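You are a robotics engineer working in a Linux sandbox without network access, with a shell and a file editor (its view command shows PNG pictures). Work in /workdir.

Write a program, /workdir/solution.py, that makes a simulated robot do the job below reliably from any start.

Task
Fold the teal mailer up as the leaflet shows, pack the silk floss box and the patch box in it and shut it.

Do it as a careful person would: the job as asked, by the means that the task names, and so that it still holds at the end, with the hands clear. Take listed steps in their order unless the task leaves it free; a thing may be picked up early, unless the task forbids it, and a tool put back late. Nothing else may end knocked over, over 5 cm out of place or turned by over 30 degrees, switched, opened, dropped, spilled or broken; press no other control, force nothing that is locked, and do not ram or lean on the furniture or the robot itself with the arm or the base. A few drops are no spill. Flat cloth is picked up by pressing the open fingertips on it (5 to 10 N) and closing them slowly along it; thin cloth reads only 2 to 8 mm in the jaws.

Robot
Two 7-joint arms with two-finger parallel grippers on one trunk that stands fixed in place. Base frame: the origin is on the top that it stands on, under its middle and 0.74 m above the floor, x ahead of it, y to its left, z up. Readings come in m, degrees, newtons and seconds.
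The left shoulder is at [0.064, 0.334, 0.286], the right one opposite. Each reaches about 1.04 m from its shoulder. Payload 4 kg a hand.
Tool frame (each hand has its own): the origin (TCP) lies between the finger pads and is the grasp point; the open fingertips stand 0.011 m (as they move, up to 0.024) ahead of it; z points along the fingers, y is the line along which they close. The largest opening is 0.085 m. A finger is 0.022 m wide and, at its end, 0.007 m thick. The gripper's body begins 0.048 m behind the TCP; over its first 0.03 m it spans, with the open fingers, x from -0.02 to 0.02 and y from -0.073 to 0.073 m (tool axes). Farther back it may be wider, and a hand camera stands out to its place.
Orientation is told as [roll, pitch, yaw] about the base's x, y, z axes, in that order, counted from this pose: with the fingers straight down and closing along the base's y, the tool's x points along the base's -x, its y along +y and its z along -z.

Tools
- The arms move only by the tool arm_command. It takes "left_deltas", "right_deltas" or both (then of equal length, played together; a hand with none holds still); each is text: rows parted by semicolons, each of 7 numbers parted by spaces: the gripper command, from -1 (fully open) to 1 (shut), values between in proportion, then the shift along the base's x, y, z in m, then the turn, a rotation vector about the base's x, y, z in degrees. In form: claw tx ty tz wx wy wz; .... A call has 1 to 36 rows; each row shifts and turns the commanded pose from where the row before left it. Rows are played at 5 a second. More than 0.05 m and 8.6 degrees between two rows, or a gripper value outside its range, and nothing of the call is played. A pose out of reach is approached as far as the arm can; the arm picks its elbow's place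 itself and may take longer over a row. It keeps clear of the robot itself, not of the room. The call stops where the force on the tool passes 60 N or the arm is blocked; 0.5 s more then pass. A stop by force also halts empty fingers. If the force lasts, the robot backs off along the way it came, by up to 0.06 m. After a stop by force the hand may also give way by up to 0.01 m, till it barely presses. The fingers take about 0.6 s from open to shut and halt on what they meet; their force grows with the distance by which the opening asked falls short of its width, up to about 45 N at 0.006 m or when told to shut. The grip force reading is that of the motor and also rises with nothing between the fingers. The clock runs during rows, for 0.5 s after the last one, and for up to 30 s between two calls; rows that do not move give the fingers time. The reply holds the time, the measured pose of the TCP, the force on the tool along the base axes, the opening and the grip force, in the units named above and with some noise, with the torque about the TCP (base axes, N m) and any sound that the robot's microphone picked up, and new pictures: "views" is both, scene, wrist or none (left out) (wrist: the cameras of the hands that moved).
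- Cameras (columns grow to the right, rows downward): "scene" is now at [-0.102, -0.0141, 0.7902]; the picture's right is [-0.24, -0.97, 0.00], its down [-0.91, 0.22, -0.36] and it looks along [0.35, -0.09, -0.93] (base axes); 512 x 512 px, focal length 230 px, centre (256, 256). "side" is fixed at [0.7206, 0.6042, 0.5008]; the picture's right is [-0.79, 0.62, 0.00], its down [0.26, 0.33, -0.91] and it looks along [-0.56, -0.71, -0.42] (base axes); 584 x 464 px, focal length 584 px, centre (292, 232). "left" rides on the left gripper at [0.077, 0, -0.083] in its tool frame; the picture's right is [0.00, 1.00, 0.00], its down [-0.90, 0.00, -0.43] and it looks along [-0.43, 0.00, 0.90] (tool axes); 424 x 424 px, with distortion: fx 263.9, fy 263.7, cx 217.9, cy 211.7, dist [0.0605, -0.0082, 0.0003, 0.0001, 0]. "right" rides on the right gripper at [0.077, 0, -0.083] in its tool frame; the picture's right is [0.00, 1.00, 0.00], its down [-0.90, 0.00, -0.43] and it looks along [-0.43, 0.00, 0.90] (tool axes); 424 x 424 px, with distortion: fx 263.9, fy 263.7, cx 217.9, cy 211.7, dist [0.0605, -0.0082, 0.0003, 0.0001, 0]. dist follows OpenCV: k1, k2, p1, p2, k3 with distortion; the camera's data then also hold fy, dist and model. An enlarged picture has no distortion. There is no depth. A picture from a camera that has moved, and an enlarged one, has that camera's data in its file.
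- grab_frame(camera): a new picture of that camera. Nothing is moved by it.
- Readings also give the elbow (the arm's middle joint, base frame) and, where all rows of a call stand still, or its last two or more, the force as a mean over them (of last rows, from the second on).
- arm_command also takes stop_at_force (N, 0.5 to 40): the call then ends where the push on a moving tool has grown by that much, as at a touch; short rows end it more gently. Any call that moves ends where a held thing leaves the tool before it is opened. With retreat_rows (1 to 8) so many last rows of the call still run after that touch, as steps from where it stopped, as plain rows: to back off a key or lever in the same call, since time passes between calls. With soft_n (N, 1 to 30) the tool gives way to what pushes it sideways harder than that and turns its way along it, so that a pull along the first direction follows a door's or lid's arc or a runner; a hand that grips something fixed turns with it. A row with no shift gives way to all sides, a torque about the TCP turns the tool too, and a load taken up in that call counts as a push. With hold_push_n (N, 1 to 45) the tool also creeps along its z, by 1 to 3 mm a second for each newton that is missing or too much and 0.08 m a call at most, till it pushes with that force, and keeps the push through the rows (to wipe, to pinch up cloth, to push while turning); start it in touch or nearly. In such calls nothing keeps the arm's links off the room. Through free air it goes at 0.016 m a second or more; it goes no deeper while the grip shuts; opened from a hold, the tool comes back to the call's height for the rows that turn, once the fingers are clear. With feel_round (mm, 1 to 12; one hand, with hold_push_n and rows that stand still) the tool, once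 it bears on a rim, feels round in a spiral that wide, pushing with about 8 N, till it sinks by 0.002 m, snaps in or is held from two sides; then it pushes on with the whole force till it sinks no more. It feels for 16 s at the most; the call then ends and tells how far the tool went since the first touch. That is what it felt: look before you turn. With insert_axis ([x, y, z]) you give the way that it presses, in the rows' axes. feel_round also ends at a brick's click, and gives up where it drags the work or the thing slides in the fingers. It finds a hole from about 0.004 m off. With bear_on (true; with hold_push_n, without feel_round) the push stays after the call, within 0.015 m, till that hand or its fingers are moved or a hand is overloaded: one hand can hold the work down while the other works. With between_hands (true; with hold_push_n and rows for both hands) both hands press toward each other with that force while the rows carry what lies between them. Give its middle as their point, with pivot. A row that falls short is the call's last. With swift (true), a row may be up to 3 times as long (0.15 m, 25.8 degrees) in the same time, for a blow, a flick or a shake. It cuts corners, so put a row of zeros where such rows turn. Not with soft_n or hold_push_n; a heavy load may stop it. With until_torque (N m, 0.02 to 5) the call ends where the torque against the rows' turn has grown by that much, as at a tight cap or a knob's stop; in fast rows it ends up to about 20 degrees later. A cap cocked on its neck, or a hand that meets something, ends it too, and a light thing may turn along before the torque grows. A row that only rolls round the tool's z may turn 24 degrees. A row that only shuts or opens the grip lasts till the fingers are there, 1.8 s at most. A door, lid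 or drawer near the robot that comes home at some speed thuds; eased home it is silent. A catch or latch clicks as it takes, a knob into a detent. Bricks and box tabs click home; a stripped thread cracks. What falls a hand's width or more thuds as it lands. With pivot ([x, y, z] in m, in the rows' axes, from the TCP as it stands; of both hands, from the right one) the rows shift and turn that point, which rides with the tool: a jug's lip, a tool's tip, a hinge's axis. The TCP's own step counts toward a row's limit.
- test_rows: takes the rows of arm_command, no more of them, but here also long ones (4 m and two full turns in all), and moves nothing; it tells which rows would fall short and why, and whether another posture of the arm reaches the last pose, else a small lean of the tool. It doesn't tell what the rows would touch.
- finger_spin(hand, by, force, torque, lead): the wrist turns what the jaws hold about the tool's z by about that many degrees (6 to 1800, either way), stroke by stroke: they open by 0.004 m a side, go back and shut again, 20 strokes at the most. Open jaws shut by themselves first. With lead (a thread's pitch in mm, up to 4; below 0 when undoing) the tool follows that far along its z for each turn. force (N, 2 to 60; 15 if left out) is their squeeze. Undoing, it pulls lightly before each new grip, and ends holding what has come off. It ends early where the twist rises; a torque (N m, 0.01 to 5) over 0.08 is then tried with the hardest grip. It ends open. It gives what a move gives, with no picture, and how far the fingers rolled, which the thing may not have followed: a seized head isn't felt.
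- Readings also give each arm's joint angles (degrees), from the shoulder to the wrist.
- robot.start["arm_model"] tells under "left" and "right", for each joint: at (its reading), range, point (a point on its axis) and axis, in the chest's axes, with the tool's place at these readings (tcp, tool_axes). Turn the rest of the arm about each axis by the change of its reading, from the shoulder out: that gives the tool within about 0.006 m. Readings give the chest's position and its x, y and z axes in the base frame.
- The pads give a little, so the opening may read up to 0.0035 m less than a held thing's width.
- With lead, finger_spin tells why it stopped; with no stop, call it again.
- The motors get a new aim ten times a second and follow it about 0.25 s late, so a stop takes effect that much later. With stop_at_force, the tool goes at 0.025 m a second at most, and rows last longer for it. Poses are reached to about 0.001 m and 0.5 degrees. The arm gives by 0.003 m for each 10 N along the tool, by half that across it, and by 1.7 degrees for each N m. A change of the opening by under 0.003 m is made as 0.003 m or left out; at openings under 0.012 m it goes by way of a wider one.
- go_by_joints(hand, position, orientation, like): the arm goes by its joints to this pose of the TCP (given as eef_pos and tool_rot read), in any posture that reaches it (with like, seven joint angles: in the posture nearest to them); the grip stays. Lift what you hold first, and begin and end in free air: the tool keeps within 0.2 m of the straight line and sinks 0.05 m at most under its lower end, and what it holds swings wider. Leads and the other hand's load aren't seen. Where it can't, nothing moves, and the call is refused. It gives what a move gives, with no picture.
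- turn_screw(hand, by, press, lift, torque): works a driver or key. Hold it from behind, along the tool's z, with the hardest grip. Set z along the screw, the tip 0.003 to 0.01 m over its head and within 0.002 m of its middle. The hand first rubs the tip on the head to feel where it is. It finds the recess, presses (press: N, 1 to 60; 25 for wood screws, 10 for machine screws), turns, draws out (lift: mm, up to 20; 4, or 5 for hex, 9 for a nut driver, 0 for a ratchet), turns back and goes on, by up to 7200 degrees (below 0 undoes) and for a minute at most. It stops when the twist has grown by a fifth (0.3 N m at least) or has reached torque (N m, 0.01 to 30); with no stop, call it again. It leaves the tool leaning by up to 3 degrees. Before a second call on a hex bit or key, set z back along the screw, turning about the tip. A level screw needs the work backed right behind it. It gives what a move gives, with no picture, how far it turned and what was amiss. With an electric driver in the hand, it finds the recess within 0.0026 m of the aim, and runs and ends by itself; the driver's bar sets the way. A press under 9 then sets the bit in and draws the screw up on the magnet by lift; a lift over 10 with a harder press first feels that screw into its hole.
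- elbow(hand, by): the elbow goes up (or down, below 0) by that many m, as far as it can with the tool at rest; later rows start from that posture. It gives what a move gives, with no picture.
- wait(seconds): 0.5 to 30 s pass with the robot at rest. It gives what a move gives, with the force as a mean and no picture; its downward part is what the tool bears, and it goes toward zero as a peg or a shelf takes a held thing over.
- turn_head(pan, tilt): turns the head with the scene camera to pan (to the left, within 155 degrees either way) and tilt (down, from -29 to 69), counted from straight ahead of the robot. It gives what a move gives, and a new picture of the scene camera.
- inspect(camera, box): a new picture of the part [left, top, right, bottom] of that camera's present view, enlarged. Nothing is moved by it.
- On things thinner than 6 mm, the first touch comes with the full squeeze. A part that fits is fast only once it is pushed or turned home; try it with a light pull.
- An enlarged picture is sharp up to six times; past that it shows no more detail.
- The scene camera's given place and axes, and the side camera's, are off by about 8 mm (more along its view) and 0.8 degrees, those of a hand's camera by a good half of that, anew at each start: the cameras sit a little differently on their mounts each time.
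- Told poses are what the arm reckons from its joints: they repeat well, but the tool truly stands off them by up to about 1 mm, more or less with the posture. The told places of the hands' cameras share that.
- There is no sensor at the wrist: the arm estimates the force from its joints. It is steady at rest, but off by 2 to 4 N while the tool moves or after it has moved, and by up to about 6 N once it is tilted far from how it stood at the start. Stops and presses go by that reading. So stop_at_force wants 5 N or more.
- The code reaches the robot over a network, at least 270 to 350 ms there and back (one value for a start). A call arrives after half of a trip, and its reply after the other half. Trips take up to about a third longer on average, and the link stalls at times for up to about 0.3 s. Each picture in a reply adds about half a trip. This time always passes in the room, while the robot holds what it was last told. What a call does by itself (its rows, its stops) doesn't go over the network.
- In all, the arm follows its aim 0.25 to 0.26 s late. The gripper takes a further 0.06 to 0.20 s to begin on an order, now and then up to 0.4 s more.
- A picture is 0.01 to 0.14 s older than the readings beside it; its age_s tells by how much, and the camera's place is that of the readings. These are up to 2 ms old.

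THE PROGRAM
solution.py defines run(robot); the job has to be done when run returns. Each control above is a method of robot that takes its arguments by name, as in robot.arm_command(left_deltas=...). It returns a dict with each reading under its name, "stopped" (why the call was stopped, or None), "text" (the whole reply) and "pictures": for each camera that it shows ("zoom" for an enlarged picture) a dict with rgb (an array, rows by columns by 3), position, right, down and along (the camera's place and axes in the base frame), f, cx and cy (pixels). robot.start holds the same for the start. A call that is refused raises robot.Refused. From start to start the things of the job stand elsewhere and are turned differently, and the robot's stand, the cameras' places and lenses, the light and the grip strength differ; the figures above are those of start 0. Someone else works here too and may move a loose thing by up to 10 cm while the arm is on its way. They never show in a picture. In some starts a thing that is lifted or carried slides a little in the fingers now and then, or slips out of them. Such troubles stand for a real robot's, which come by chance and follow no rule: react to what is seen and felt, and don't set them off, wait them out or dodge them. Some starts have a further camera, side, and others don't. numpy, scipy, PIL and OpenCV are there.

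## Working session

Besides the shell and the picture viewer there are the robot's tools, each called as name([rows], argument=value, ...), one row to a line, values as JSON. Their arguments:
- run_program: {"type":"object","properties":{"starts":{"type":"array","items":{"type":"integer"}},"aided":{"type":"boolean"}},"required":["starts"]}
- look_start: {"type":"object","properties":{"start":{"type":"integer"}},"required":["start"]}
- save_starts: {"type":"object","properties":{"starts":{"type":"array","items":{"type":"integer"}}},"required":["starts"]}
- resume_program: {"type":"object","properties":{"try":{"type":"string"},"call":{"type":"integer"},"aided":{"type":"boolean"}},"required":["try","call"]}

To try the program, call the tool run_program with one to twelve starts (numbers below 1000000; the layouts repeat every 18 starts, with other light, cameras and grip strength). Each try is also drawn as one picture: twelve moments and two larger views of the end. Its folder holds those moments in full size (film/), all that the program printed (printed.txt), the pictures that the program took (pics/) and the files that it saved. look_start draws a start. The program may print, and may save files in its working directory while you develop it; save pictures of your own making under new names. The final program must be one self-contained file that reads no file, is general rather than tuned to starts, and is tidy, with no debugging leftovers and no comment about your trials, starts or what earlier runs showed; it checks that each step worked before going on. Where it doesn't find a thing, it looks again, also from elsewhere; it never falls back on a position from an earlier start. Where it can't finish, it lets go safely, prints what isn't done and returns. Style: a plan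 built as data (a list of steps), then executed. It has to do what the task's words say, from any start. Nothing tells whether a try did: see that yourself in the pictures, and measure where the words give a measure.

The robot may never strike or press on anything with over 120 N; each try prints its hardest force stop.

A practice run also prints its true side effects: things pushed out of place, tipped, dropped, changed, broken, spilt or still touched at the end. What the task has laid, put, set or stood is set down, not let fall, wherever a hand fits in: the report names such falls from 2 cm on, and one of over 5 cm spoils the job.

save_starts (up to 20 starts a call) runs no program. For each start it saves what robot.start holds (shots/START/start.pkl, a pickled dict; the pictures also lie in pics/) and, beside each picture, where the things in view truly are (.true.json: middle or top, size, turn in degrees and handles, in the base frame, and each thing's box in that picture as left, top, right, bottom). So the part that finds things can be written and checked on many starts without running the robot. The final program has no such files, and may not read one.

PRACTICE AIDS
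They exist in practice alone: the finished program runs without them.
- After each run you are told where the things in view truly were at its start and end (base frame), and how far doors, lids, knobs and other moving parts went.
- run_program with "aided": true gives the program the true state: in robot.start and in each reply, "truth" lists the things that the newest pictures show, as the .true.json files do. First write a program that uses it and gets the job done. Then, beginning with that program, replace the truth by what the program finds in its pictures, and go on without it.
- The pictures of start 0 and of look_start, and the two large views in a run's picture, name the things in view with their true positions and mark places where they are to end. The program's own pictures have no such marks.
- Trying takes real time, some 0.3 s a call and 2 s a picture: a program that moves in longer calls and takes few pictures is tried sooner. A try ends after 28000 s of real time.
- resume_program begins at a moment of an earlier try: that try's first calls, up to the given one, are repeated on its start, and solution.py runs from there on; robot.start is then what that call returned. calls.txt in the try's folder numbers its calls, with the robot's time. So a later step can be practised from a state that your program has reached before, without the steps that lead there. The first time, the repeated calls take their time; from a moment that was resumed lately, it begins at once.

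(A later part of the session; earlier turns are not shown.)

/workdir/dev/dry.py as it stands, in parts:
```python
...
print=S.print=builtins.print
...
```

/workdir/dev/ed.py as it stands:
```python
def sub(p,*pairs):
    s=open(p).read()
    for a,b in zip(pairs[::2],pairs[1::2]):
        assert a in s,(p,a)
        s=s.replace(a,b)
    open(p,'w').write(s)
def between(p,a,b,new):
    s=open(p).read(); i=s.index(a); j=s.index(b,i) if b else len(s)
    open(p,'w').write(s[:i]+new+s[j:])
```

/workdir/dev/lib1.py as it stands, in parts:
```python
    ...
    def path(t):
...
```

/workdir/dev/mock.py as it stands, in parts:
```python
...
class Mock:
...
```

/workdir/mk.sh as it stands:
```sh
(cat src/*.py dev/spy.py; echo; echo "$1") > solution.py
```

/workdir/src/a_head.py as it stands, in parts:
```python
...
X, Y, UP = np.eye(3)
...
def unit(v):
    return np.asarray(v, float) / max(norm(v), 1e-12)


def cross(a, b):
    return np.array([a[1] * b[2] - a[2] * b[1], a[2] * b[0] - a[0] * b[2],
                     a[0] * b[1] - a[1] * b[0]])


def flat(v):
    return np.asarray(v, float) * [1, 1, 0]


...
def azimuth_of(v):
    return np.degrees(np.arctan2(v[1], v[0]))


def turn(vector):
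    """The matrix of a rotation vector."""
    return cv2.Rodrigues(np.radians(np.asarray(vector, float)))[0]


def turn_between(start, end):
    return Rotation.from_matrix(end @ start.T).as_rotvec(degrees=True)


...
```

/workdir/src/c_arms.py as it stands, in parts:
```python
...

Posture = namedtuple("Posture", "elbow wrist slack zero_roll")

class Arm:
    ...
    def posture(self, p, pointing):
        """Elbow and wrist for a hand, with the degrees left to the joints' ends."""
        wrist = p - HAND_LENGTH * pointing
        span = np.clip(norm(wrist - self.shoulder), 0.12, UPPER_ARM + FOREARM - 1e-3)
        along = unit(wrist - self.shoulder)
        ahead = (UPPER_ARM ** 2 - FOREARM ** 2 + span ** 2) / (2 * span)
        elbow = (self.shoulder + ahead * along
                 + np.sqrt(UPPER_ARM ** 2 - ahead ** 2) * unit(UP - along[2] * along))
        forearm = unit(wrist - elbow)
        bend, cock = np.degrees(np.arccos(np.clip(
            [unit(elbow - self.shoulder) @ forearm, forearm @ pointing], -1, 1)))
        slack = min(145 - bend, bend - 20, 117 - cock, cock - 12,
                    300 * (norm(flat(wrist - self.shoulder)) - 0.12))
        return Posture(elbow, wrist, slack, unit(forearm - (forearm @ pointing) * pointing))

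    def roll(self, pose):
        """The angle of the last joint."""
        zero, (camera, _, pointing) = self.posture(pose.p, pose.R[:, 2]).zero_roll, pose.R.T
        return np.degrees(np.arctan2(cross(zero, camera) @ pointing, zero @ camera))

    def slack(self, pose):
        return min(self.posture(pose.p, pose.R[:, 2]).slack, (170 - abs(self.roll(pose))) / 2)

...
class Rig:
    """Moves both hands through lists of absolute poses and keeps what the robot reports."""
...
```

```bash
cd /workdir && python3 - <<'EOF'
import sys; sys.path.insert(0,'dev')
from ed import *
sub('src/c_arms.py','Posture = namedtuple("Posture", "elbow wrist slack zero_roll")','Posture = namedtuple("Posture", "elbow wrist bend cock slack zero_roll")',
'return Posture(elbow, wrist, slack, unit(forearm - (forearm @ pointing) * pointing))','return Posture(elbow, wrist, bend, cock, slack,\n                       unit(forearm - (forearm @ pointing) * pointing))',
'''    def slack(self, pose):''','''    def joints(self, pose):
        pointing = pose.R[:, 2]
        elbow, wrist, bend, cock = self.posture(pose.p, pointing)[:4]
        out, upper, forearm = unit(flat(wrist - self.shoulder)), elbow - self.shoulder, wrist - elbow
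        aside = cross(UP, out)
        twist = np.arctan2(pointing @ aside, pointing @ cross(aside, unit(forearm)))
        return [-self.sign * azimuth_of(out), np.degrees(np.arctan2(upper @ out, upper[2])), 0,
                bend, self.sign * np.degrees(twist), cock, self.sign * self.roll(pose)]

    def slack(self, pose):''')
EOF
sh mk.sh ""; cat > dev/t6.py <<'EOF'
from dry import *
def fk(st,side,q):
    m=st['arm_model'][side]; R=np.eye(3); t=np.zeros(3)
    for a,p,ax,at in zip(q,m['point'],m['axis'],m['at']):
        r=turn(np.array(ax)*(a-at)); p=np.array(p); t=t+R@(p-r@p); R=R@r
    return R@m['tcp']+t+st['chest position'],R@np.array(m['tool_axes']).T
for n in range(18):
    m=Mock(n); print(n,m.start['left_joint angles'],m.start['right_joint angles'])
rig=Rig(m)
for side,a in rig.arms.items():
    for pose in (a.watching,a.parked):
        q=a.joints(pose); p,R=fk(m.start,side,q); print(side,np.round(q),p-pose.p,turn_between(R,pose.R),pose.p)
EOF
python3 dev/t6.py
```

```text
0 [41.7, 22.6, -7.1, 83.9, 2.9, 73.6, 130.9] [5.2, 23.5, 43.4, 83.5, -16.2, 79.4, -141.2]
1 [40.5, 46.9, 3.8, 38.2, -2.8, 94.9, 141.9] [-83.1, 5.4, 7.5, 97.8, -0.7, 76.9, -89.2]
2 [-7.6, 14.9, -36.8, 94.0, 9.1, 74.2, 149.4] [-24.3, 31.3, -64.0, 80.0, 27.9, 85.5, 141.6]
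3 [50.3, 37.2, 10.1, 48.7, -6.1, 94.5, 137.2] [-85.3, 25.5, 6.5, 87.5, -3.0, 67.2, -87.7]
4 [25.6, 38.5, -15.4, 50.6, 9.5, 91.9, 142.5] [16.1, 29.8, 57.3, 78.9, -24.8, 84.5, -140.0]
5 [-81.8, 4.8, 8.9, 95.0, -0.8, 80.2, -89.2] [48.0, 23.9, -0.1, 80.6, 0.1, 75.5, 131.9]
6 [7.6, 14.9, 34.1, 99.4, -9.0, 68.5, -151.1] [48.9, 26.9, -1.1, 83.0, 0.5, 70.1, 130.0]
7 [52.0, 24.7, 3.6, 74.1, -1.5, 81.1, 131.5] [-83.7, 5.6, 7.0, 98.9, -0.7, 75.4, -89.3]
8 [4.7, 16.2, 45.6, 86.9, -11.6, 81.7, -138.5] [47.9, 24.3, -0.2, 83.2, 0.1, 72.4, 131.9]
9 [-7.7, 4.9, 28.2, 95.3, -2.4, 80.4, -143.8] [45.6, 37.1, -1.1, 55.9, 0.7, 87.0, 133.5]
10 [31.6, 43.2, -11.9, 46.8, 8.1, 90.7, 139.8] [-84.8, 23.1, 7.3, 80.8, -2.9, 76.3, -87.8]
11 [-79.8, 25.5, 15.0, 87.4, -7.0, 68.1, -84.0] [48.7, 25.5, 1.0, 86.6, -0.4, 67.9, 132.3]
12 [25.6, 28.4, -16.4, 80.2, 8.1, 72.5, 137.4] [15.2, 12.7, 41.3, 100.0, -8.9, 70.6, -151.6]
13 [-11.4, 23.1, 33.3, 78.9, -12.6, 81.7, -135.6] [50.1, 27.9, -2.2, 77.7, 1.3, 74.4, 127.7]
14 [-39.4, 29.8, -71.9, 90.1, 28.5, 81.0, 145.1] [0.0, 21.8, -38.2, 89.7, 13.9, 73.2, 139.8]
15 [48.8, 24.4, 2.1, 86.5, -0.9, 69.2, 133.5] [-88.4, 23.5, 1.8, 82.2, -0.7, 74.4, -89.7]
16 [0.2, 16.9, 35.8, 89.0, -10.1, 77.2, -143.4] [52.1, 26.6, 1.9, 74.5, -0.9, 79.0, 129.6]
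17 [44.2, 22.1, -3.9, 80.7, 1.5, 77.3, 131.7] [8.0, 16.9, 40.8, 95.7, -11.6, 71.6, -144.6]
left [ -4.  -0.   0. 115. -30.  86. -29.] [ 0.0004 -0.0014  0.0003] [0.0014 0.0095 0.0006] [0.2667 0.1879 0.3236]
left [-45.  -1.   0. 107.   0.  74.  45.] [ 0.0012 -0.001   0.0001] [-0.0047  0.0066 -0.0001] [0.27 0.54 0.31]
right [ -4.  -0.   0. 115. -30.  86. -29.] [0.0001 0.0013 0.0002] [-0.0025  0.0048  0.0086] [ 0.2667 -0.1879  0.3236]
right [-45.  -1.   0. 107.  -0.  74.  45.] [ 0.0008  0.0008 -0.    ] [-0.0009  0.0031  0.0044] [ 0.27 -0.54  0.31]
```

```bash
cd /workdir && wc -l src/*.py && cat mk.sh sm.sh && cat src/a_head.py src/b_model.py src/c_arms.py
```

```text
    96 src/a_head.py
   136 src/b_model.py
   380 src/c_arms.py
    63 src/d_eyes.py
    94 src/d_fit.py
   158 src/d_sight.py
   119 src/d_things.py
   131 src/e_push.py
   168 src/e_skill.py
    76 src/e_wall.py
    94 src/f_carry.py
    74 src/g_front.py
    88 src/h_side.py
    65 src/i_lid.py
   165 src/j_pack.py
    47 src/k_shut.py
   135 src/l_job.py
    97 src/m_plan.py
  2186 total
(cat src/*.py dev/spy.py; echo; echo "$1") > solution.py
# summary of logs: sh sm.sh RUNPREFIX
for d in $(ls -d runs/$1*); do echo "--- $d: $(grep -c '^==' $d/log.txt) tries; repeats: $(grep '^==' $d/log.txt | sed 's/ [0-9]*$//;s/== //' | uniq -c | awk '$1>1' | tr -s ' ' | tr '\n' ';')"; grep -n 'trouble\|stopped\|TIGHT\|LOST\|PLACE\|MOVED\|ELBOW\|RAISED\|held\|borne\|fits\|   !' $d/log.txt | cut -c1-${2:-170} | head -${3:-14}; done
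"""Fold the teal mailer as its leaflet shows, pack the two boxes in it and shut it.

Lengths are in metres and angles in degrees.  The mailer's own frame has its origin on the
table under the middle of its floor, x along its length and y from the front wall to the lid.
"""
import itertools
import re
from collections import namedtuple
from contextlib import contextmanager
from functools import cached_property, partial

import cv2
import numpy as np
from scipy.optimize import least_squares
from scipy.spatial.distance import cdist
from scipy.spatial.transform import Rotation

# ---------------------------------------------------------------- geometry

X, Y, UP = np.eye(3)
LEVEL = np.zeros(3)


class Failure(Exception):
    """A step could not be carried out."""


class NoRoom(Failure):
    """The hands cannot do a step where the mailer stands."""


def sin(angle):
    return np.sin(np.radians(angle))


def cos(angle):
    return np.cos(np.radians(angle))


def wrap(angle):
    return (angle + 180) % 360 - 180


def norm(v):
    return np.linalg.norm(v, axis=-1)


def unit(v):
    return np.asarray(v, float) / max(norm(v), 1e-12)


def cross(a, b):
    return np.array([a[1] * b[2] - a[2] * b[1], a[2] * b[0] - a[0] * b[2],
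                     a[0] * b[1] - a[1] * b[0]])


def flat(v):
    return np.asarray(v, float) * [1, 1, 0]


def heading(azimuth):
    return np.array([cos(azimuth), sin(azimuth), 0.0])


def azimuth_of(v):
    return np.degrees(np.arctan2(v[1], v[0]))


def turn(vector):
    """The matrix of a rotation vector."""
    return cv2.Rodrigues(np.radians(np.asarray(vector, float)))[0]


def turn_between(start, end):
    return Rotation.from_matrix(end @ start.T).as_rotvec(degrees=True)


def rod(start, end, radius):
    """Obstacles are rows of spheres (x, y, z, radius); these fill a rod with round ends."""
    count = int(norm(np.subtract(end, start)) / max(0.6 * radius, 0.008)) + 2
    return np.c_[np.linspace(start, end, count), np.full(count, radius)]


def joined(*obstacles):
    return np.vstack([np.zeros((0, 4)), *obstacles])


def placed_spheres(spheres, R, t):
    return np.c_[spheres[:, :3] @ R.T + t, spheres[:, 3]]


def clearance(some, others):
    gaps = cdist(some[:, :3], others[:, :3]) - some[:, 3:] - others[:, 3]
    return gaps.min(initial=1.0)


# ---------------------------------------------------------------- the mailer

CARD = 0.003                    # thickness
HALF_LENGTH, HALF_WIDTH = 0.0833, 0.0475        # of the floor, from crease to crease
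WALL = 0.0568                   # height of a wall
EAR_X, EAR = 0.080, 0.0427      # where an ear's crease is, and its length
TOP, INNER = 0.0068, 0.0538     # the strip on top of a side wall, and the inner wall
LID, TUCK = 0.0912, 0.050
WING_X, WING = 0.0723, 0.047
LID_Y = HALF_WIDTH + WALL       # where the lid begins in the flat blank
TUCK_END = LID_Y + LID + TUCK
INNER_X = HALF_LENGTH + WALL + TOP
RIM_X, RIM_Z = HALF_LENGTH - TOP / 2, WALL + CARD       # the top of a finished side wall
SLOT_X, SLOT_SIZE = 0.0772, (0.0046, 0.022)     # the slots in the floor for the inner walls' tabs
SIDES = (1, -1)

Panel = namedtuple("Panel", "parent crease outward outline")


def both_halves(half):
    return half + [(-x, y) for x, y in reversed(half)]


def cut_blank():
    """The panels as they lie in the flat blank, each after the one that it hangs on."""
    a, b = HALF_LENGTH, HALF_WIDTH
    top_x, inner_x, end_x = a + WALL, a + WALL + TOP, a + WALL + TOP + INNER
    tuck_y, end_y = LID_Y + LID, LID_Y + LID + TUCK
    ear = [(EAR_X, 0.0505), (0.119, 0.0505), (0.1227, 0.054), (0.1227, 0.0862),
           (0.098, 0.1005), (EAR_X, 0.1018)]
    wing = [(WING_X, 0.107), (0.0775, 0.1072), (0.088, 0.1115), (0.100, 0.121),
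            (0.1105, 0.1325), (0.1193, 0.1455), (0.1193, 0.1715), (WING_X, 0.188)]
    panels = {
        "floor": (None, (0, 0), Y, both_halves([(a, -b), (a, b)])),
        "front": ("floor", (0, -b), -Y, both_halves(
            [(EAR_X, -b), (EAR_X, -0.1035), (0.0103, -0.1035), (0.0085, -0.0975),
             (0.004, -0.094)])),
        "back": ("floor", (0, b), Y, both_halves([(EAR_X, b), (EAR_X, LID_Y)])),
        "lid": ("back", (0, LID_Y), Y, both_halves([(WING_X, LID_Y), (WING_X, tuck_y)])),
        "tuck": ("lid", (0, tuck_y), Y, both_halves(
            [(0.067, tuck_y), (0.067, 0.2255), (0.0655, 0.2332), (0.0611, 0.2396),
             (0.0547, 0.244), (0.047, end_y)]))}
    for s in SIDES:
        for name, parent, x, outline in (
                ("front ear", "front", EAR_X, [(x, -y) for x, y in ear]),
                ("back ear", "back", EAR_X, ear),
                ("wing", "lid", WING_X, wing),
                ("outer", "floor", a,
                 [(a, -0.0487), (top_x, -0.0487), (top_x, 0.0487), (a, 0.0487)]),
                ("top", ("outer", s), top_x,
                 [(top_x, -0.0445), (inner_x, -0.0445), (inner_x, 0.0445), (top_x, 0.0445)]),
                ("inner", ("top", s), inner_x,
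                 [(inner_x, -0.044), (end_x, -0.0417), (end_x, 0.0417), (inner_x, 0.044)])):
            panels[name, s] = (parent, (s * x, 0), s * X, [(s * u, v) for u, v in outline])
    return {name: Panel(parent, np.r_[crease, CARD / 2], outward,
                        np.array([(u, v, CARD / 2) for u, v in outline]))
            for name, (parent, crease, outward, outline) in panels.items()}


def fill(outline):
    """Small spheres along an outline and over the area inside it."""
    rim = joined(*(rod(a, b, 0.002) for a, b in zip(outline, np.roll(outline, -1, 0))))
    contour = np.float32(outline[:, :2] * 1000)
    grid = itertools.product(*(np.arange(v.min() + 0.007, v.max(), 0.012) for v in outline.T[:2]))
    return joined(rim, *([x, y, CARD / 2, 0.002] for x, y in grid
                         if cv2.pointPolygonTest(contour, (x * 1000, y * 1000), True) > 3))


PANELS = cut_blank()
PANEL_SPHERES = {name: fill(panel.outline) for name, panel in PANELS.items()}


class Mailer:
    """Where the mailer stands and how far each of its creases is folded."""

    def __init__(self, middle, yaw, folds=None):
        self.middle, self.yaw = flat(middle), wrap(yaw)
        self.folds = {**dict.fromkeys(PANELS, 0.0), **(folds or {})}
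        self.axes = turn(yaw * UP)
        self.x, self.y = self.axes.T[:2]

    def at(self, x, y, z=0.0):
        return self.middle + self.axes @ [x, y, z]

    def folded(self, folds):
        return Mailer(self.middle, self.yaw, {**self.folds, **folds})

    def moved(self, middle, yaw):
        return Mailer(middle, yaw, self.folds)

    @cached_property
    def placings(self):
        """Per panel, the turn and shift that take it from the flat blank to the base frame."""
        placed = {None: (self.axes, self.middle)}
        for name, panel in PANELS.items():
            R, t = placed[panel.parent]
            fold = turn(cross(panel.outward, UP) * self.folds[name])
            placed[name] = (R @ fold, t + R @ (panel.crease - fold @ panel.crease))
        return placed

    def on(self, name, x, y, lift=0.0):
        """Where a point of the flat blank is now; lift is toward the panel's inner face."""
        R, t = self.placings[name]
        return R @ [x, y, CARD / 2 + lift] + t

    def outlines(self):
        placed = self.placings
        return {name: panel.outline @ placed[name][0].T + placed[name][1]
                for name, panel in PANELS.items()}

    def spheres(self, names=PANELS):
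        """The raised parts of these panels, as obstacles."""
        placed = self.placings
        cloud = joined(*(placed_spheres(PANEL_SPHERES[name], *placed[name]) for name in names))
        return cloud[cloud[:, 2] > 0.007]

    def is_at(self, place, distance):
        return norm(self.middle - place.middle) + 0.0015 * abs(wrap(self.yaw - place.yaw)) < distance

    def holds(self, point):
        """Whether a point is well inside the walls, seen from above."""
        x, y, _ = self.axes.T @ (point - self.middle)
        return abs(x) < 0.04 and abs(y) < 0.028


BOX_SIZES = {"silk floss box": (0.105, 0.050, 0.016), "patch box": (0.085, 0.052, 0.016)}
Box = namedtuple("Box", "middle axes size")


def box_spheres(box):
    half = np.array(box.size) / 2 - 0.006
    grid = np.array([(x, y, 0) for x in np.linspace(-half[0], half[0], 8)
                     for y in np.linspace(-half[1], half[1], 4)])
    return np.c_[grid @ box.axes.T + box.middle, np.full(len(grid), 0.009)]


# ---------------------------------------------------------------- arms and hands

HANDS = ("left", "right")
CAMERAS = ("scene", *HANDS)
OTHER = {"left": "right", "right": "left"}
WIDEST = 0.085
PAD_WIDTH, PAD_THICKNESS = 0.022, 0.0047
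UPPER_ARM, FOREARM, HAND_LENGTH = 0.4208, 0.3143, 0.3095
POINTING_DOWN = np.diag([-1.0, 1.0, -1.0])

# The post that carries the scene camera: its foot, its bracket and its pole.
POST = joined(rod((0, 0, 0), (0, 0, 0.03), 0.05), rod((-0.06, 0, 0.1), (0.045, 0, 0.1), 0.025),
              rod((-0.02, 0, 0.1), (-0.11, 0, 0.85), 0.028))
# The cameras look down, so the arms keep out of the upper space farther ahead.
UNSEEN = rod((0.62, -1, 0.56), (0.62, 1, 0.56), 0.12)
# Spheres (tool x, y, z, radius) round the gripper's body, its cameras and the wrist.
HAND_BODY = np.array(
    [(0, 0, -0.085, 0.039), (0, 0, -0.125, 0.044), (0, 0, -0.17, 0.047), (0, 0, -0.215, 0.047),
     (0, 0, -0.26, 0.047), (0, 0, -0.31, 0.06), (0.08, 0, -0.09, 0.024),
     (0.055, 0, -0.115, 0.018), (0.058, 0.028, -0.16, 0.022), (0.058, -0.028, -0.16, 0.022),
     (-0.043, 0, -0.105, 0.021), (0, 0.047, -0.068, 0.018), (0, -0.047, -0.068, 0.018),
     (0, 0.04, -0.09, 0.022), (0, -0.04, -0.09, 0.022), (0, 0.033, -0.047, 0.016),
     (0, -0.033, -0.047, 0.016)])

CAMERA_IN_TOOL = np.array([0.077, 0, -0.083])

Pose = namedtuple("Pose", "p R gap")


def tip_reach(gap):
    """How far the fingertips stand ahead of the TCP at this opening."""
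    return np.sqrt(0.0575 ** 2 - (gap / 2 - 0.0055) ** 2) - 0.033


def attitude(camera, lean=LEVEL):
    """Tool axes: camera toward one level direction, wrist leaning by another (in degrees)."""
    x = unit(flat(camera))
    return turn(cross(UP, lean)) @ np.c_[x, cross(-UP, x), -UP]


def tip_at(point, R, gap=0.0, x=0.0, y=0.0):
    """The pose that puts the place (x, y) of the plane of the fingertips on a point."""
    return Pose(point - R @ [x, y, tip_reach(gap)], R, gap)


def tip_of(pose, x=0.0, y=0.0):
    return pose.p + pose.R @ [x, y, tip_reach(pose.gap)]


def tip_corners(R, gap=0.0):
    """The outer corners of the fingertips, from the point between them."""
    return np.array([R @ [i * PAD_WIDTH / 2, j * (gap / 2 + PAD_THICKNESS), 0]
                     for i in SIDES for j in SIDES])


def shifted(pose, by):
    return pose._replace(p=pose.p + by)


def backed_off(pose, by):
    return shifted(pose, -by * pose.R[:, 2])


def standing(point, R, gap=0.0):
    """The pose in which the lowest corner of the fingertips is at a point's height."""
    return tip_at(point - tip_corners(R, gap)[:, 2].min() * UP, R, gap)


def poking(point, R):
    """The pose in which the lowest edge or corner of the shut fingertips is on a point."""
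    corners = tip_corners(R)
    weights = np.exp(-corners[:, 2] / 0.001)
    return standing(point - flat(weights @ corners) / weights.sum(), R)


def looking(eye, target, above=UP):
    """The pose in which the hand camera, at `eye`, sees a target clear of the fingers."""
    sight = unit(target - eye)
    across = unit(cross(sight, above))
    pointing = turn(12 * across) @ sight
    R = np.c_[cross(across, pointing), across, pointing]
    return Pose(eye - R @ CAMERA_IN_TOOL, R, 0.0)


def above_table(pose):
    lowest = tip_of(pose)[2] + tip_corners(pose.R, pose.gap)[:, 2].min()
    return shifted(pose, max(0, 0.001 - lowest) * UP)


def hand_spheres(pose):
    reach = tip_reach(pose.gap)
    fingers = [(0, s * (pose.gap / 2 + out), reach - back, radius) for s in SIDES
               for out, back, radius in ((0.002, 0.011, 0.011), (0.006, 0.03, 0.013),
                                         (0.015, 0.052, 0.018))]
    return placed_spheres(np.vstack([fingers, HAND_BODY]), pose.R, pose.p)


Posture = namedtuple("Posture", "elbow wrist bend cock slack zero_roll")


class Arm:
    """One arm, reckoned with its elbow up, and the pose that its hand was last sent to."""

    def __init__(self, start, side):
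        model = start["arm_model"][side]
        points = np.array(model["point"]) @ np.array(start["chest axes"]) + start["chest position"]
        self.shoulder = np.r_[points[0, :2], points[1, 2]]
        self.sign = 1 if side == "left" else -1
        self.base = rod(flat(self.shoulder), self.shoulder, 0.052)
        self.parked = Pose(np.array([0.27, self.sign * 0.54, 0.31]), attitude(X), 0.0)
        self.watching = looking(np.array([0.34, self.sign * 0.27, 0.35]), np.array([0.17, 0, 0.05]),
                                X + self.sign * Y)
        self.pose = None
        self.pressing = None
        self.cargo = joined()

    def take(self, spheres, pose):
        """From now on these spheres ride with the hand as they stand to it in this pose."""
        self.cargo = np.c_[(spheres[:, :3] - pose.p) @ pose.R, spheres[:, 3]]

    def posture(self, p, pointing):
        """Elbow and wrist for a hand, with the degrees left to the joints' ends."""
        wrist = p - HAND_LENGTH * pointing
        span = np.clip(norm(wrist - self.shoulder), 0.12, UPPER_ARM + FOREARM - 1e-3)
        along = unit(wrist - self.shoulder)
        ahead = (UPPER_ARM ** 2 - FOREARM ** 2 + span ** 2) / (2 * span)
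        elbow = (self.shoulder + ahead * along
                 + np.sqrt(UPPER_ARM ** 2 - ahead ** 2) * unit(UP - along[2] * along))
        forearm = unit(wrist - elbow)
        bend, cock = np.degrees(np.arccos(np.clip(
            [unit(elbow - self.shoulder) @ forearm, forearm @ pointing], -1, 1)))
        slack = min(145 - bend, bend - 20, 117 - cock, cock - 12,
                    300 * (norm(flat(wrist - self.shoulder)) - 0.12))
        return Posture(elbow, wrist, bend, cock, slack,
                       unit(forearm - (forearm @ pointing) * pointing))

    def roll(self, pose):
        """The angle of the last joint."""
        zero, (camera, _, pointing) = self.posture(pose.p, pose.R[:, 2]).zero_roll, pose.R.T
        return np.degrees(np.arctan2(cross(zero, camera) @ pointing, zero @ camera))

    def joints(self, pose):
        pointing = pose.R[:, 2]
        elbow, wrist, bend, cock = self.posture(pose.p, pointing)[:4]
        out, upper, forearm = unit(flat(wrist - self.shoulder)), elbow - self.shoulder, wrist - elbow
        aside = cross(UP, out)
        twist = np.arctan2(pointing @ aside, pointing @ cross(aside, unit(forearm)))
        return [-self.sign * azimuth_of(out), np.degrees(np.arctan2(upper @ out, upper[2])), 0,
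                bend, self.sign * np.degrees(twist), cock, self.sign * self.roll(pose)]

    def slack(self, pose):
        return min(self.posture(pose.p, pose.R[:, 2]).slack, (170 - abs(self.roll(pose))) / 2)

    def links(self, pose, elbow=None):
        posture = self.posture(pose.p, pose.R[:, 2])
        elbow = posture.elbow if elbow is None else elbow
        return joined(rod(self.shoulder, elbow, 0.07), rod(elbow, posture.wrist, 0.055))

    def spheres(self, pose, elbow=None):
        return joined(self.base, self.links(pose, elbow), hand_spheres(pose))

    def room(self, pose, obstacles):
        """The least distance of hand and arm from the obstacles and from the arm's own base."""
        hand = joined(hand_spheres(pose), placed_spheres(self.cargo, pose.R, pose.p))
        return min(clearance(joined(hand, self.links(pose)), obstacles), clearance(hand, self.base),
                   (hand[6:, 2] - hand[6:, 3]).min())

    def blend(self, start, end, rolls, swing=False):
        """Poses from start to end, straight or swinging round the base, rolling evenly."""
        angles = [azimuth_of(pose.p - self.shoulder) * swing for pose in (start, end)]
        (p0, z0), (p1, z1) = (np.array([pose.p - self.shoulder, pose.R[:, 2]]) @ turn(angle * UP)
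                              for pose, angle in zip((start, end), angles))
        count = int(max(norm(end.p - start.p) / 0.04, abs(rolls[1] - rolls[0]) / 15,
                        abs(angles[1] - angles[0]) / 8, norm(z1 - z0) / 0.12)) + 1
        poses = []
        for k in np.arange(1, count) / count:
            swung = turn(np.interp(k, (0, 1), angles) * UP)
            p, z = self.shoulder + swung @ (p0 + k * (p1 - p0)), swung @ unit(z0 + k * (z1 - z0))
            x = turn(z * np.interp(k, (0, 1), rolls)) @ self.posture(p, z).zero_roll
            poses.append(Pose(p, np.c_[x, cross(z, x), z], end.gap))
        return poses + [end]


class Rig:
    """Moves both hands through lists of absolute poses and keeps what the robot reports."""

    def __init__(self, robot):
        self.robot = robot
        self.reading = robot.start
        self.arms = {side: Arm(robot.start, side) for side in HANDS}
        self.furniture = UNSEEN
        for side, arm in self.arms.items():
            arm.pose = self.measured(side)

    def note(self, reply):
        self.reading = reply
        return reply

    def wait(self, seconds):
        self.note(self.robot.wait(seconds=seconds))

    def measured(self, side):
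        R = Rotation.from_euler("xyz", self.reading[side + "_tool_rot"], degrees=True).as_matrix()
        return Pose(np.array(self.reading[side + "_eef_pos"]), R @ POINTING_DOWN,
                    float(np.clip(self.reading[side + "_finger_gap"], 0, WIDEST)))

    def steps(self, side, path, step):
        """The path cut into poses that are one row apart."""
        pose, poses = self.arms[side].pose, []
        for goal in path:
            spin = turn_between(pose.R, goal.R)
            count = max(1, int(np.ceil(max(norm(goal.p - pose.p) / step, norm(spin) / 8.4) - 1e-6)))
            poses += [Pose(pose.p + k * (goal.p - pose.p), turn(k * spin) @ pose.R, goal.gap)
                      for k in np.arange(1, count + 1) / count]
            pose = goal
        return poses

    def play(self, side, path, step=0.03, **options):
        """Follow a path, `step` metres a row; tells why the hand was stopped, if it was.

        Card that slides off the fingers ends a call too; then the rest is played."""
        arm, stops = self.arms[side], 0
        while path:
            path = self.steps(side, path, step)
            poses = [arm.pose] + path[:36]
            shifts = np.diff(np.round([pose.p - arm.pose.p for pose in poses], 4), axis=0)
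            rows = [np.r_[1 - 2 * b.gap / WIDEST, shift, turn_between(a.R, b.R)]
                    for a, b, shift in zip(poses, poses[1:], shifts)]
            text = "; ".join(" ".join(f"{v:.5f}" for v in row) for row in rows)
            reply = self.note(self.robot.arm_command(
                **{side + "_deltas": text}, views="none", **options))
            stopped = reply["stopped"]
            if "out of reach" in reply["text"] and norm(self.measured(side).p - poses[-1].p) > 0.004:
                stopped = stopped or "out of reach"
            if not stopped:
                arm.pose, path = poses[-1]._replace(p=arm.pose.p + shifts.sum(0)), path[36:]
                continue
            row = re.search(r"row (\d+)", stopped)
            done = min(int(row.group(1)), len(rows)) - 1 if row else 0
            arm.pose, stops = self.measured(side)._replace(gap=path[done].gap), stops + 1
            if "left the tool" not in stopped or len(arm.cargo) or stops > 5:
                return stopped
            if not arm.pressing:
                self.keep_pressing(OTHER[side])
            path = path[done:]
        return None

    def move(self, side, path, step=0.03):
        stopped = self.play(side, path, step)
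        if stopped:
            raise Failure(f"the {side} hand was stopped: {stopped}")

    def withdraw(self, side, by, gap=None, step=0.02):
        """Back the hand off from where it is."""
        pose, self.arms[side].pressing = self.arms[side].pose, None
        self.play(side, [Pose(self.measured(side).p + by, pose.R, pose.gap if gap is None else gap)],
                  step)

    def obstacles(self, side, *things, alone=False):
        other = self.arms[OTHER[side]]
        return joined(POST, self.furniture, other.spheres(other.parked if alone else other.pose),
                      *things)

    def fits(self, side, poses, *things, room=0.008, alone=False):
        """Whether the arm can take these poses; `alone` reckons with the other one parked."""
        arm = self.arms[side]
        if any(arm.slack(pose) < 2 for pose in poses):
            return False
        obstacles = self.obstacles(side, *things, alone=alone)
        return all(arm.room(pose, obstacles) > room for pose in poses)

    def routes(self, side, goal):
        """Ways to a pose: straight, then ever higher and wider arches."""
        arm = self.arms[side]
        start = arm.pose._replace(gap=goal.gap)
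        roll = arm.roll(start)
        roll += 360 * round((arm.sign * self.reading[side + "_joint angles"][6] - roll) / 360)
        rolls = (roll, arm.roll(goal))
        yield arm.blend(start, goal, rolls)
        for height, bulge, swing in itertools.product(
                (0.12, 0.2, 0.28), (0, 0.08, 0.16), (False, True)):
            a, b = (shifted(pose, max(0, height - pose.p[2]) * UP) for pose in (start, goal))
            turns = (roll + wrap(arm.roll(a) - roll), rolls[1] + wrap(arm.roll(b) - rolls[1]))
            over = arm.blend(a, b, turns, swing)
            over = [shifted(pose, bulge * sin(180 * (i + 1) / len(over)) * X)
                    for i, pose in enumerate(over)]
            yield (arm.blend(start, a, (roll, turns[0])) + over
                   + arm.blend(b, goal, (turns[1], rolls[1])))
        chance = np.random.default_rng(0)
        for _ in range(150):
            a, b = (Pose(pose.p - chance.uniform(0.02, 0.2) * pose.R[:, 2] + chance.normal(0, 0.04, 3),
                         turn(chance.normal(0, 12, 3)) @ pose.R, goal.gap) for pose in (start, goal))
            turns = (roll + wrap(arm.roll(a) - roll), rolls[1] + wrap(arm.roll(b) - rolls[1]))
            yield (arm.blend(start, a, (roll, turns[0])) + arm.blend(a, b, turns, chance.random() < 0.5)
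                   + arm.blend(b, goal, (turns[1], rolls[1])))

    def find_route(self, side, goal, *things):
        """The roomiest way to a pose, clear of the robot, the furniture and the things, or None."""
        arm, obstacles = self.arms[side], self.obstacles(side, *things)

        def margin(pose):
            return min(arm.room(pose, obstacles), arm.slack(pose) / 450)

        ends = [(pose.p, margin(pose) - 0.002) for pose in (arm.pose._replace(gap=goal.gap), goal)]
        best = (-0.016, None)
        for route in self.routes(side, goal):
            merit = np.inf
            for pose in route:
                wanted = min(0.02, *(had + 0.1 * norm(pose.p - p) for p, had in ends))
                merit = min(merit, margin(pose) - wanted)
                if merit <= best[0]:
                    break
            best = max(best, (merit, route), key=lambda entry: entry[0])
            if merit >= 0:
                break
        if best[0] < 0: print('TIGHT',side,round(best[0],4),arm.pose.p,goal.p) #DBG
        return best[1]

    def follow(self, side, route):
        """Move through free air, and put the elbow up again if it has swung aside."""
        self.move(side, route, 0.048)
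        pose = self.measured(side)
        highest = self.arms[side].posture(pose.p, pose.R[:, 2]).elbow
        if norm(highest - self.reading[side + "_elbow"]) > 0.05:
            self.note(self.robot.elbow(hand=side, by=0.3))
            print('   RAISED',side,highest,self.reading[side + "_elbow"]) #DBG

    def travel(self, side, goal, *things):
        route = self.find_route(side, goal, *things)
        if not route:
            raise Failure(f"no free way for the {side} hand")
        self.follow(side, route)

    def is_near(self, side, pose, distance):
        now = self.arms[side].pose
        return norm(now.p - pose.p) + norm(turn_between(now.R, pose.R)) / 500 < distance

    def go(self, side, goal, *things):
        """Travel to a pose; the other hand is parked first if it is in the way."""
        if self.is_near(side, goal, 0.004):
            return
        route = self.fits(side, [goal], room=0.002) and self.find_route(side, goal, *things)
        if route:
            self.follow(side, route)
        else:
            self.travel(OTHER[side], self.arms[OTHER[side]].parked, *things)
            self.travel(side, goal, *things)

    def make_room(self, side, path, *things):
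        """Park the other hand if this one would meet it on a path."""
        if not self.fits(side, path, room=0.02):
            self.go(OTHER[side], self.arms[OTHER[side]].parked, *things)

    def press(self, side, pose):
        """Bear down where the fingertips just touch in this pose; the arm is the spring."""
        self.move(side, [shifted(pose, 0.006 * UP)])
        self.move(side, [shifted(pose, -0.009 * UP)] * 2, 0.005)
        self.arms[side].pressing = self.arms[side].pose

    def keep_pressing(self, side):
        """A stop takes the load off both arms, so a hand that holds the work presses anew."""
        arm = self.arms[side]
        arm.pose = self.measured(side)._replace(gap=arm.pose.gap)
        if arm.pressing:
            self.play(side, [arm.pressing], 0.005)

    def let_go(self):
        """Put down what the hands hold and draw them back from whatever they touch."""
        for side in sorted(HANDS, key=lambda side: self.arms[side].pressing is not None):
            arm, pose = self.arms[side], self.measured(side)
            gripping = pose.gap > arm.pose.gap + 0.0025
            if len(arm.cargo) and gripping:
                height = placed_spheres(arm.cargo, pose.R, pose.p)[:, 2].min() - 0.008
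                self.play(side, [shifted(arm.pose, -height * UP)], 0.01, stop_at_force=8)
            arm.cargo = joined()
            if pose.p[2] < 0.26:
                self.withdraw(side, LEVEL, min(WIDEST, pose.gap + 0.012 * gripping))
                self.withdraw(side, 0.04 * UP - 0.04 * pose.R[:, 2])
```

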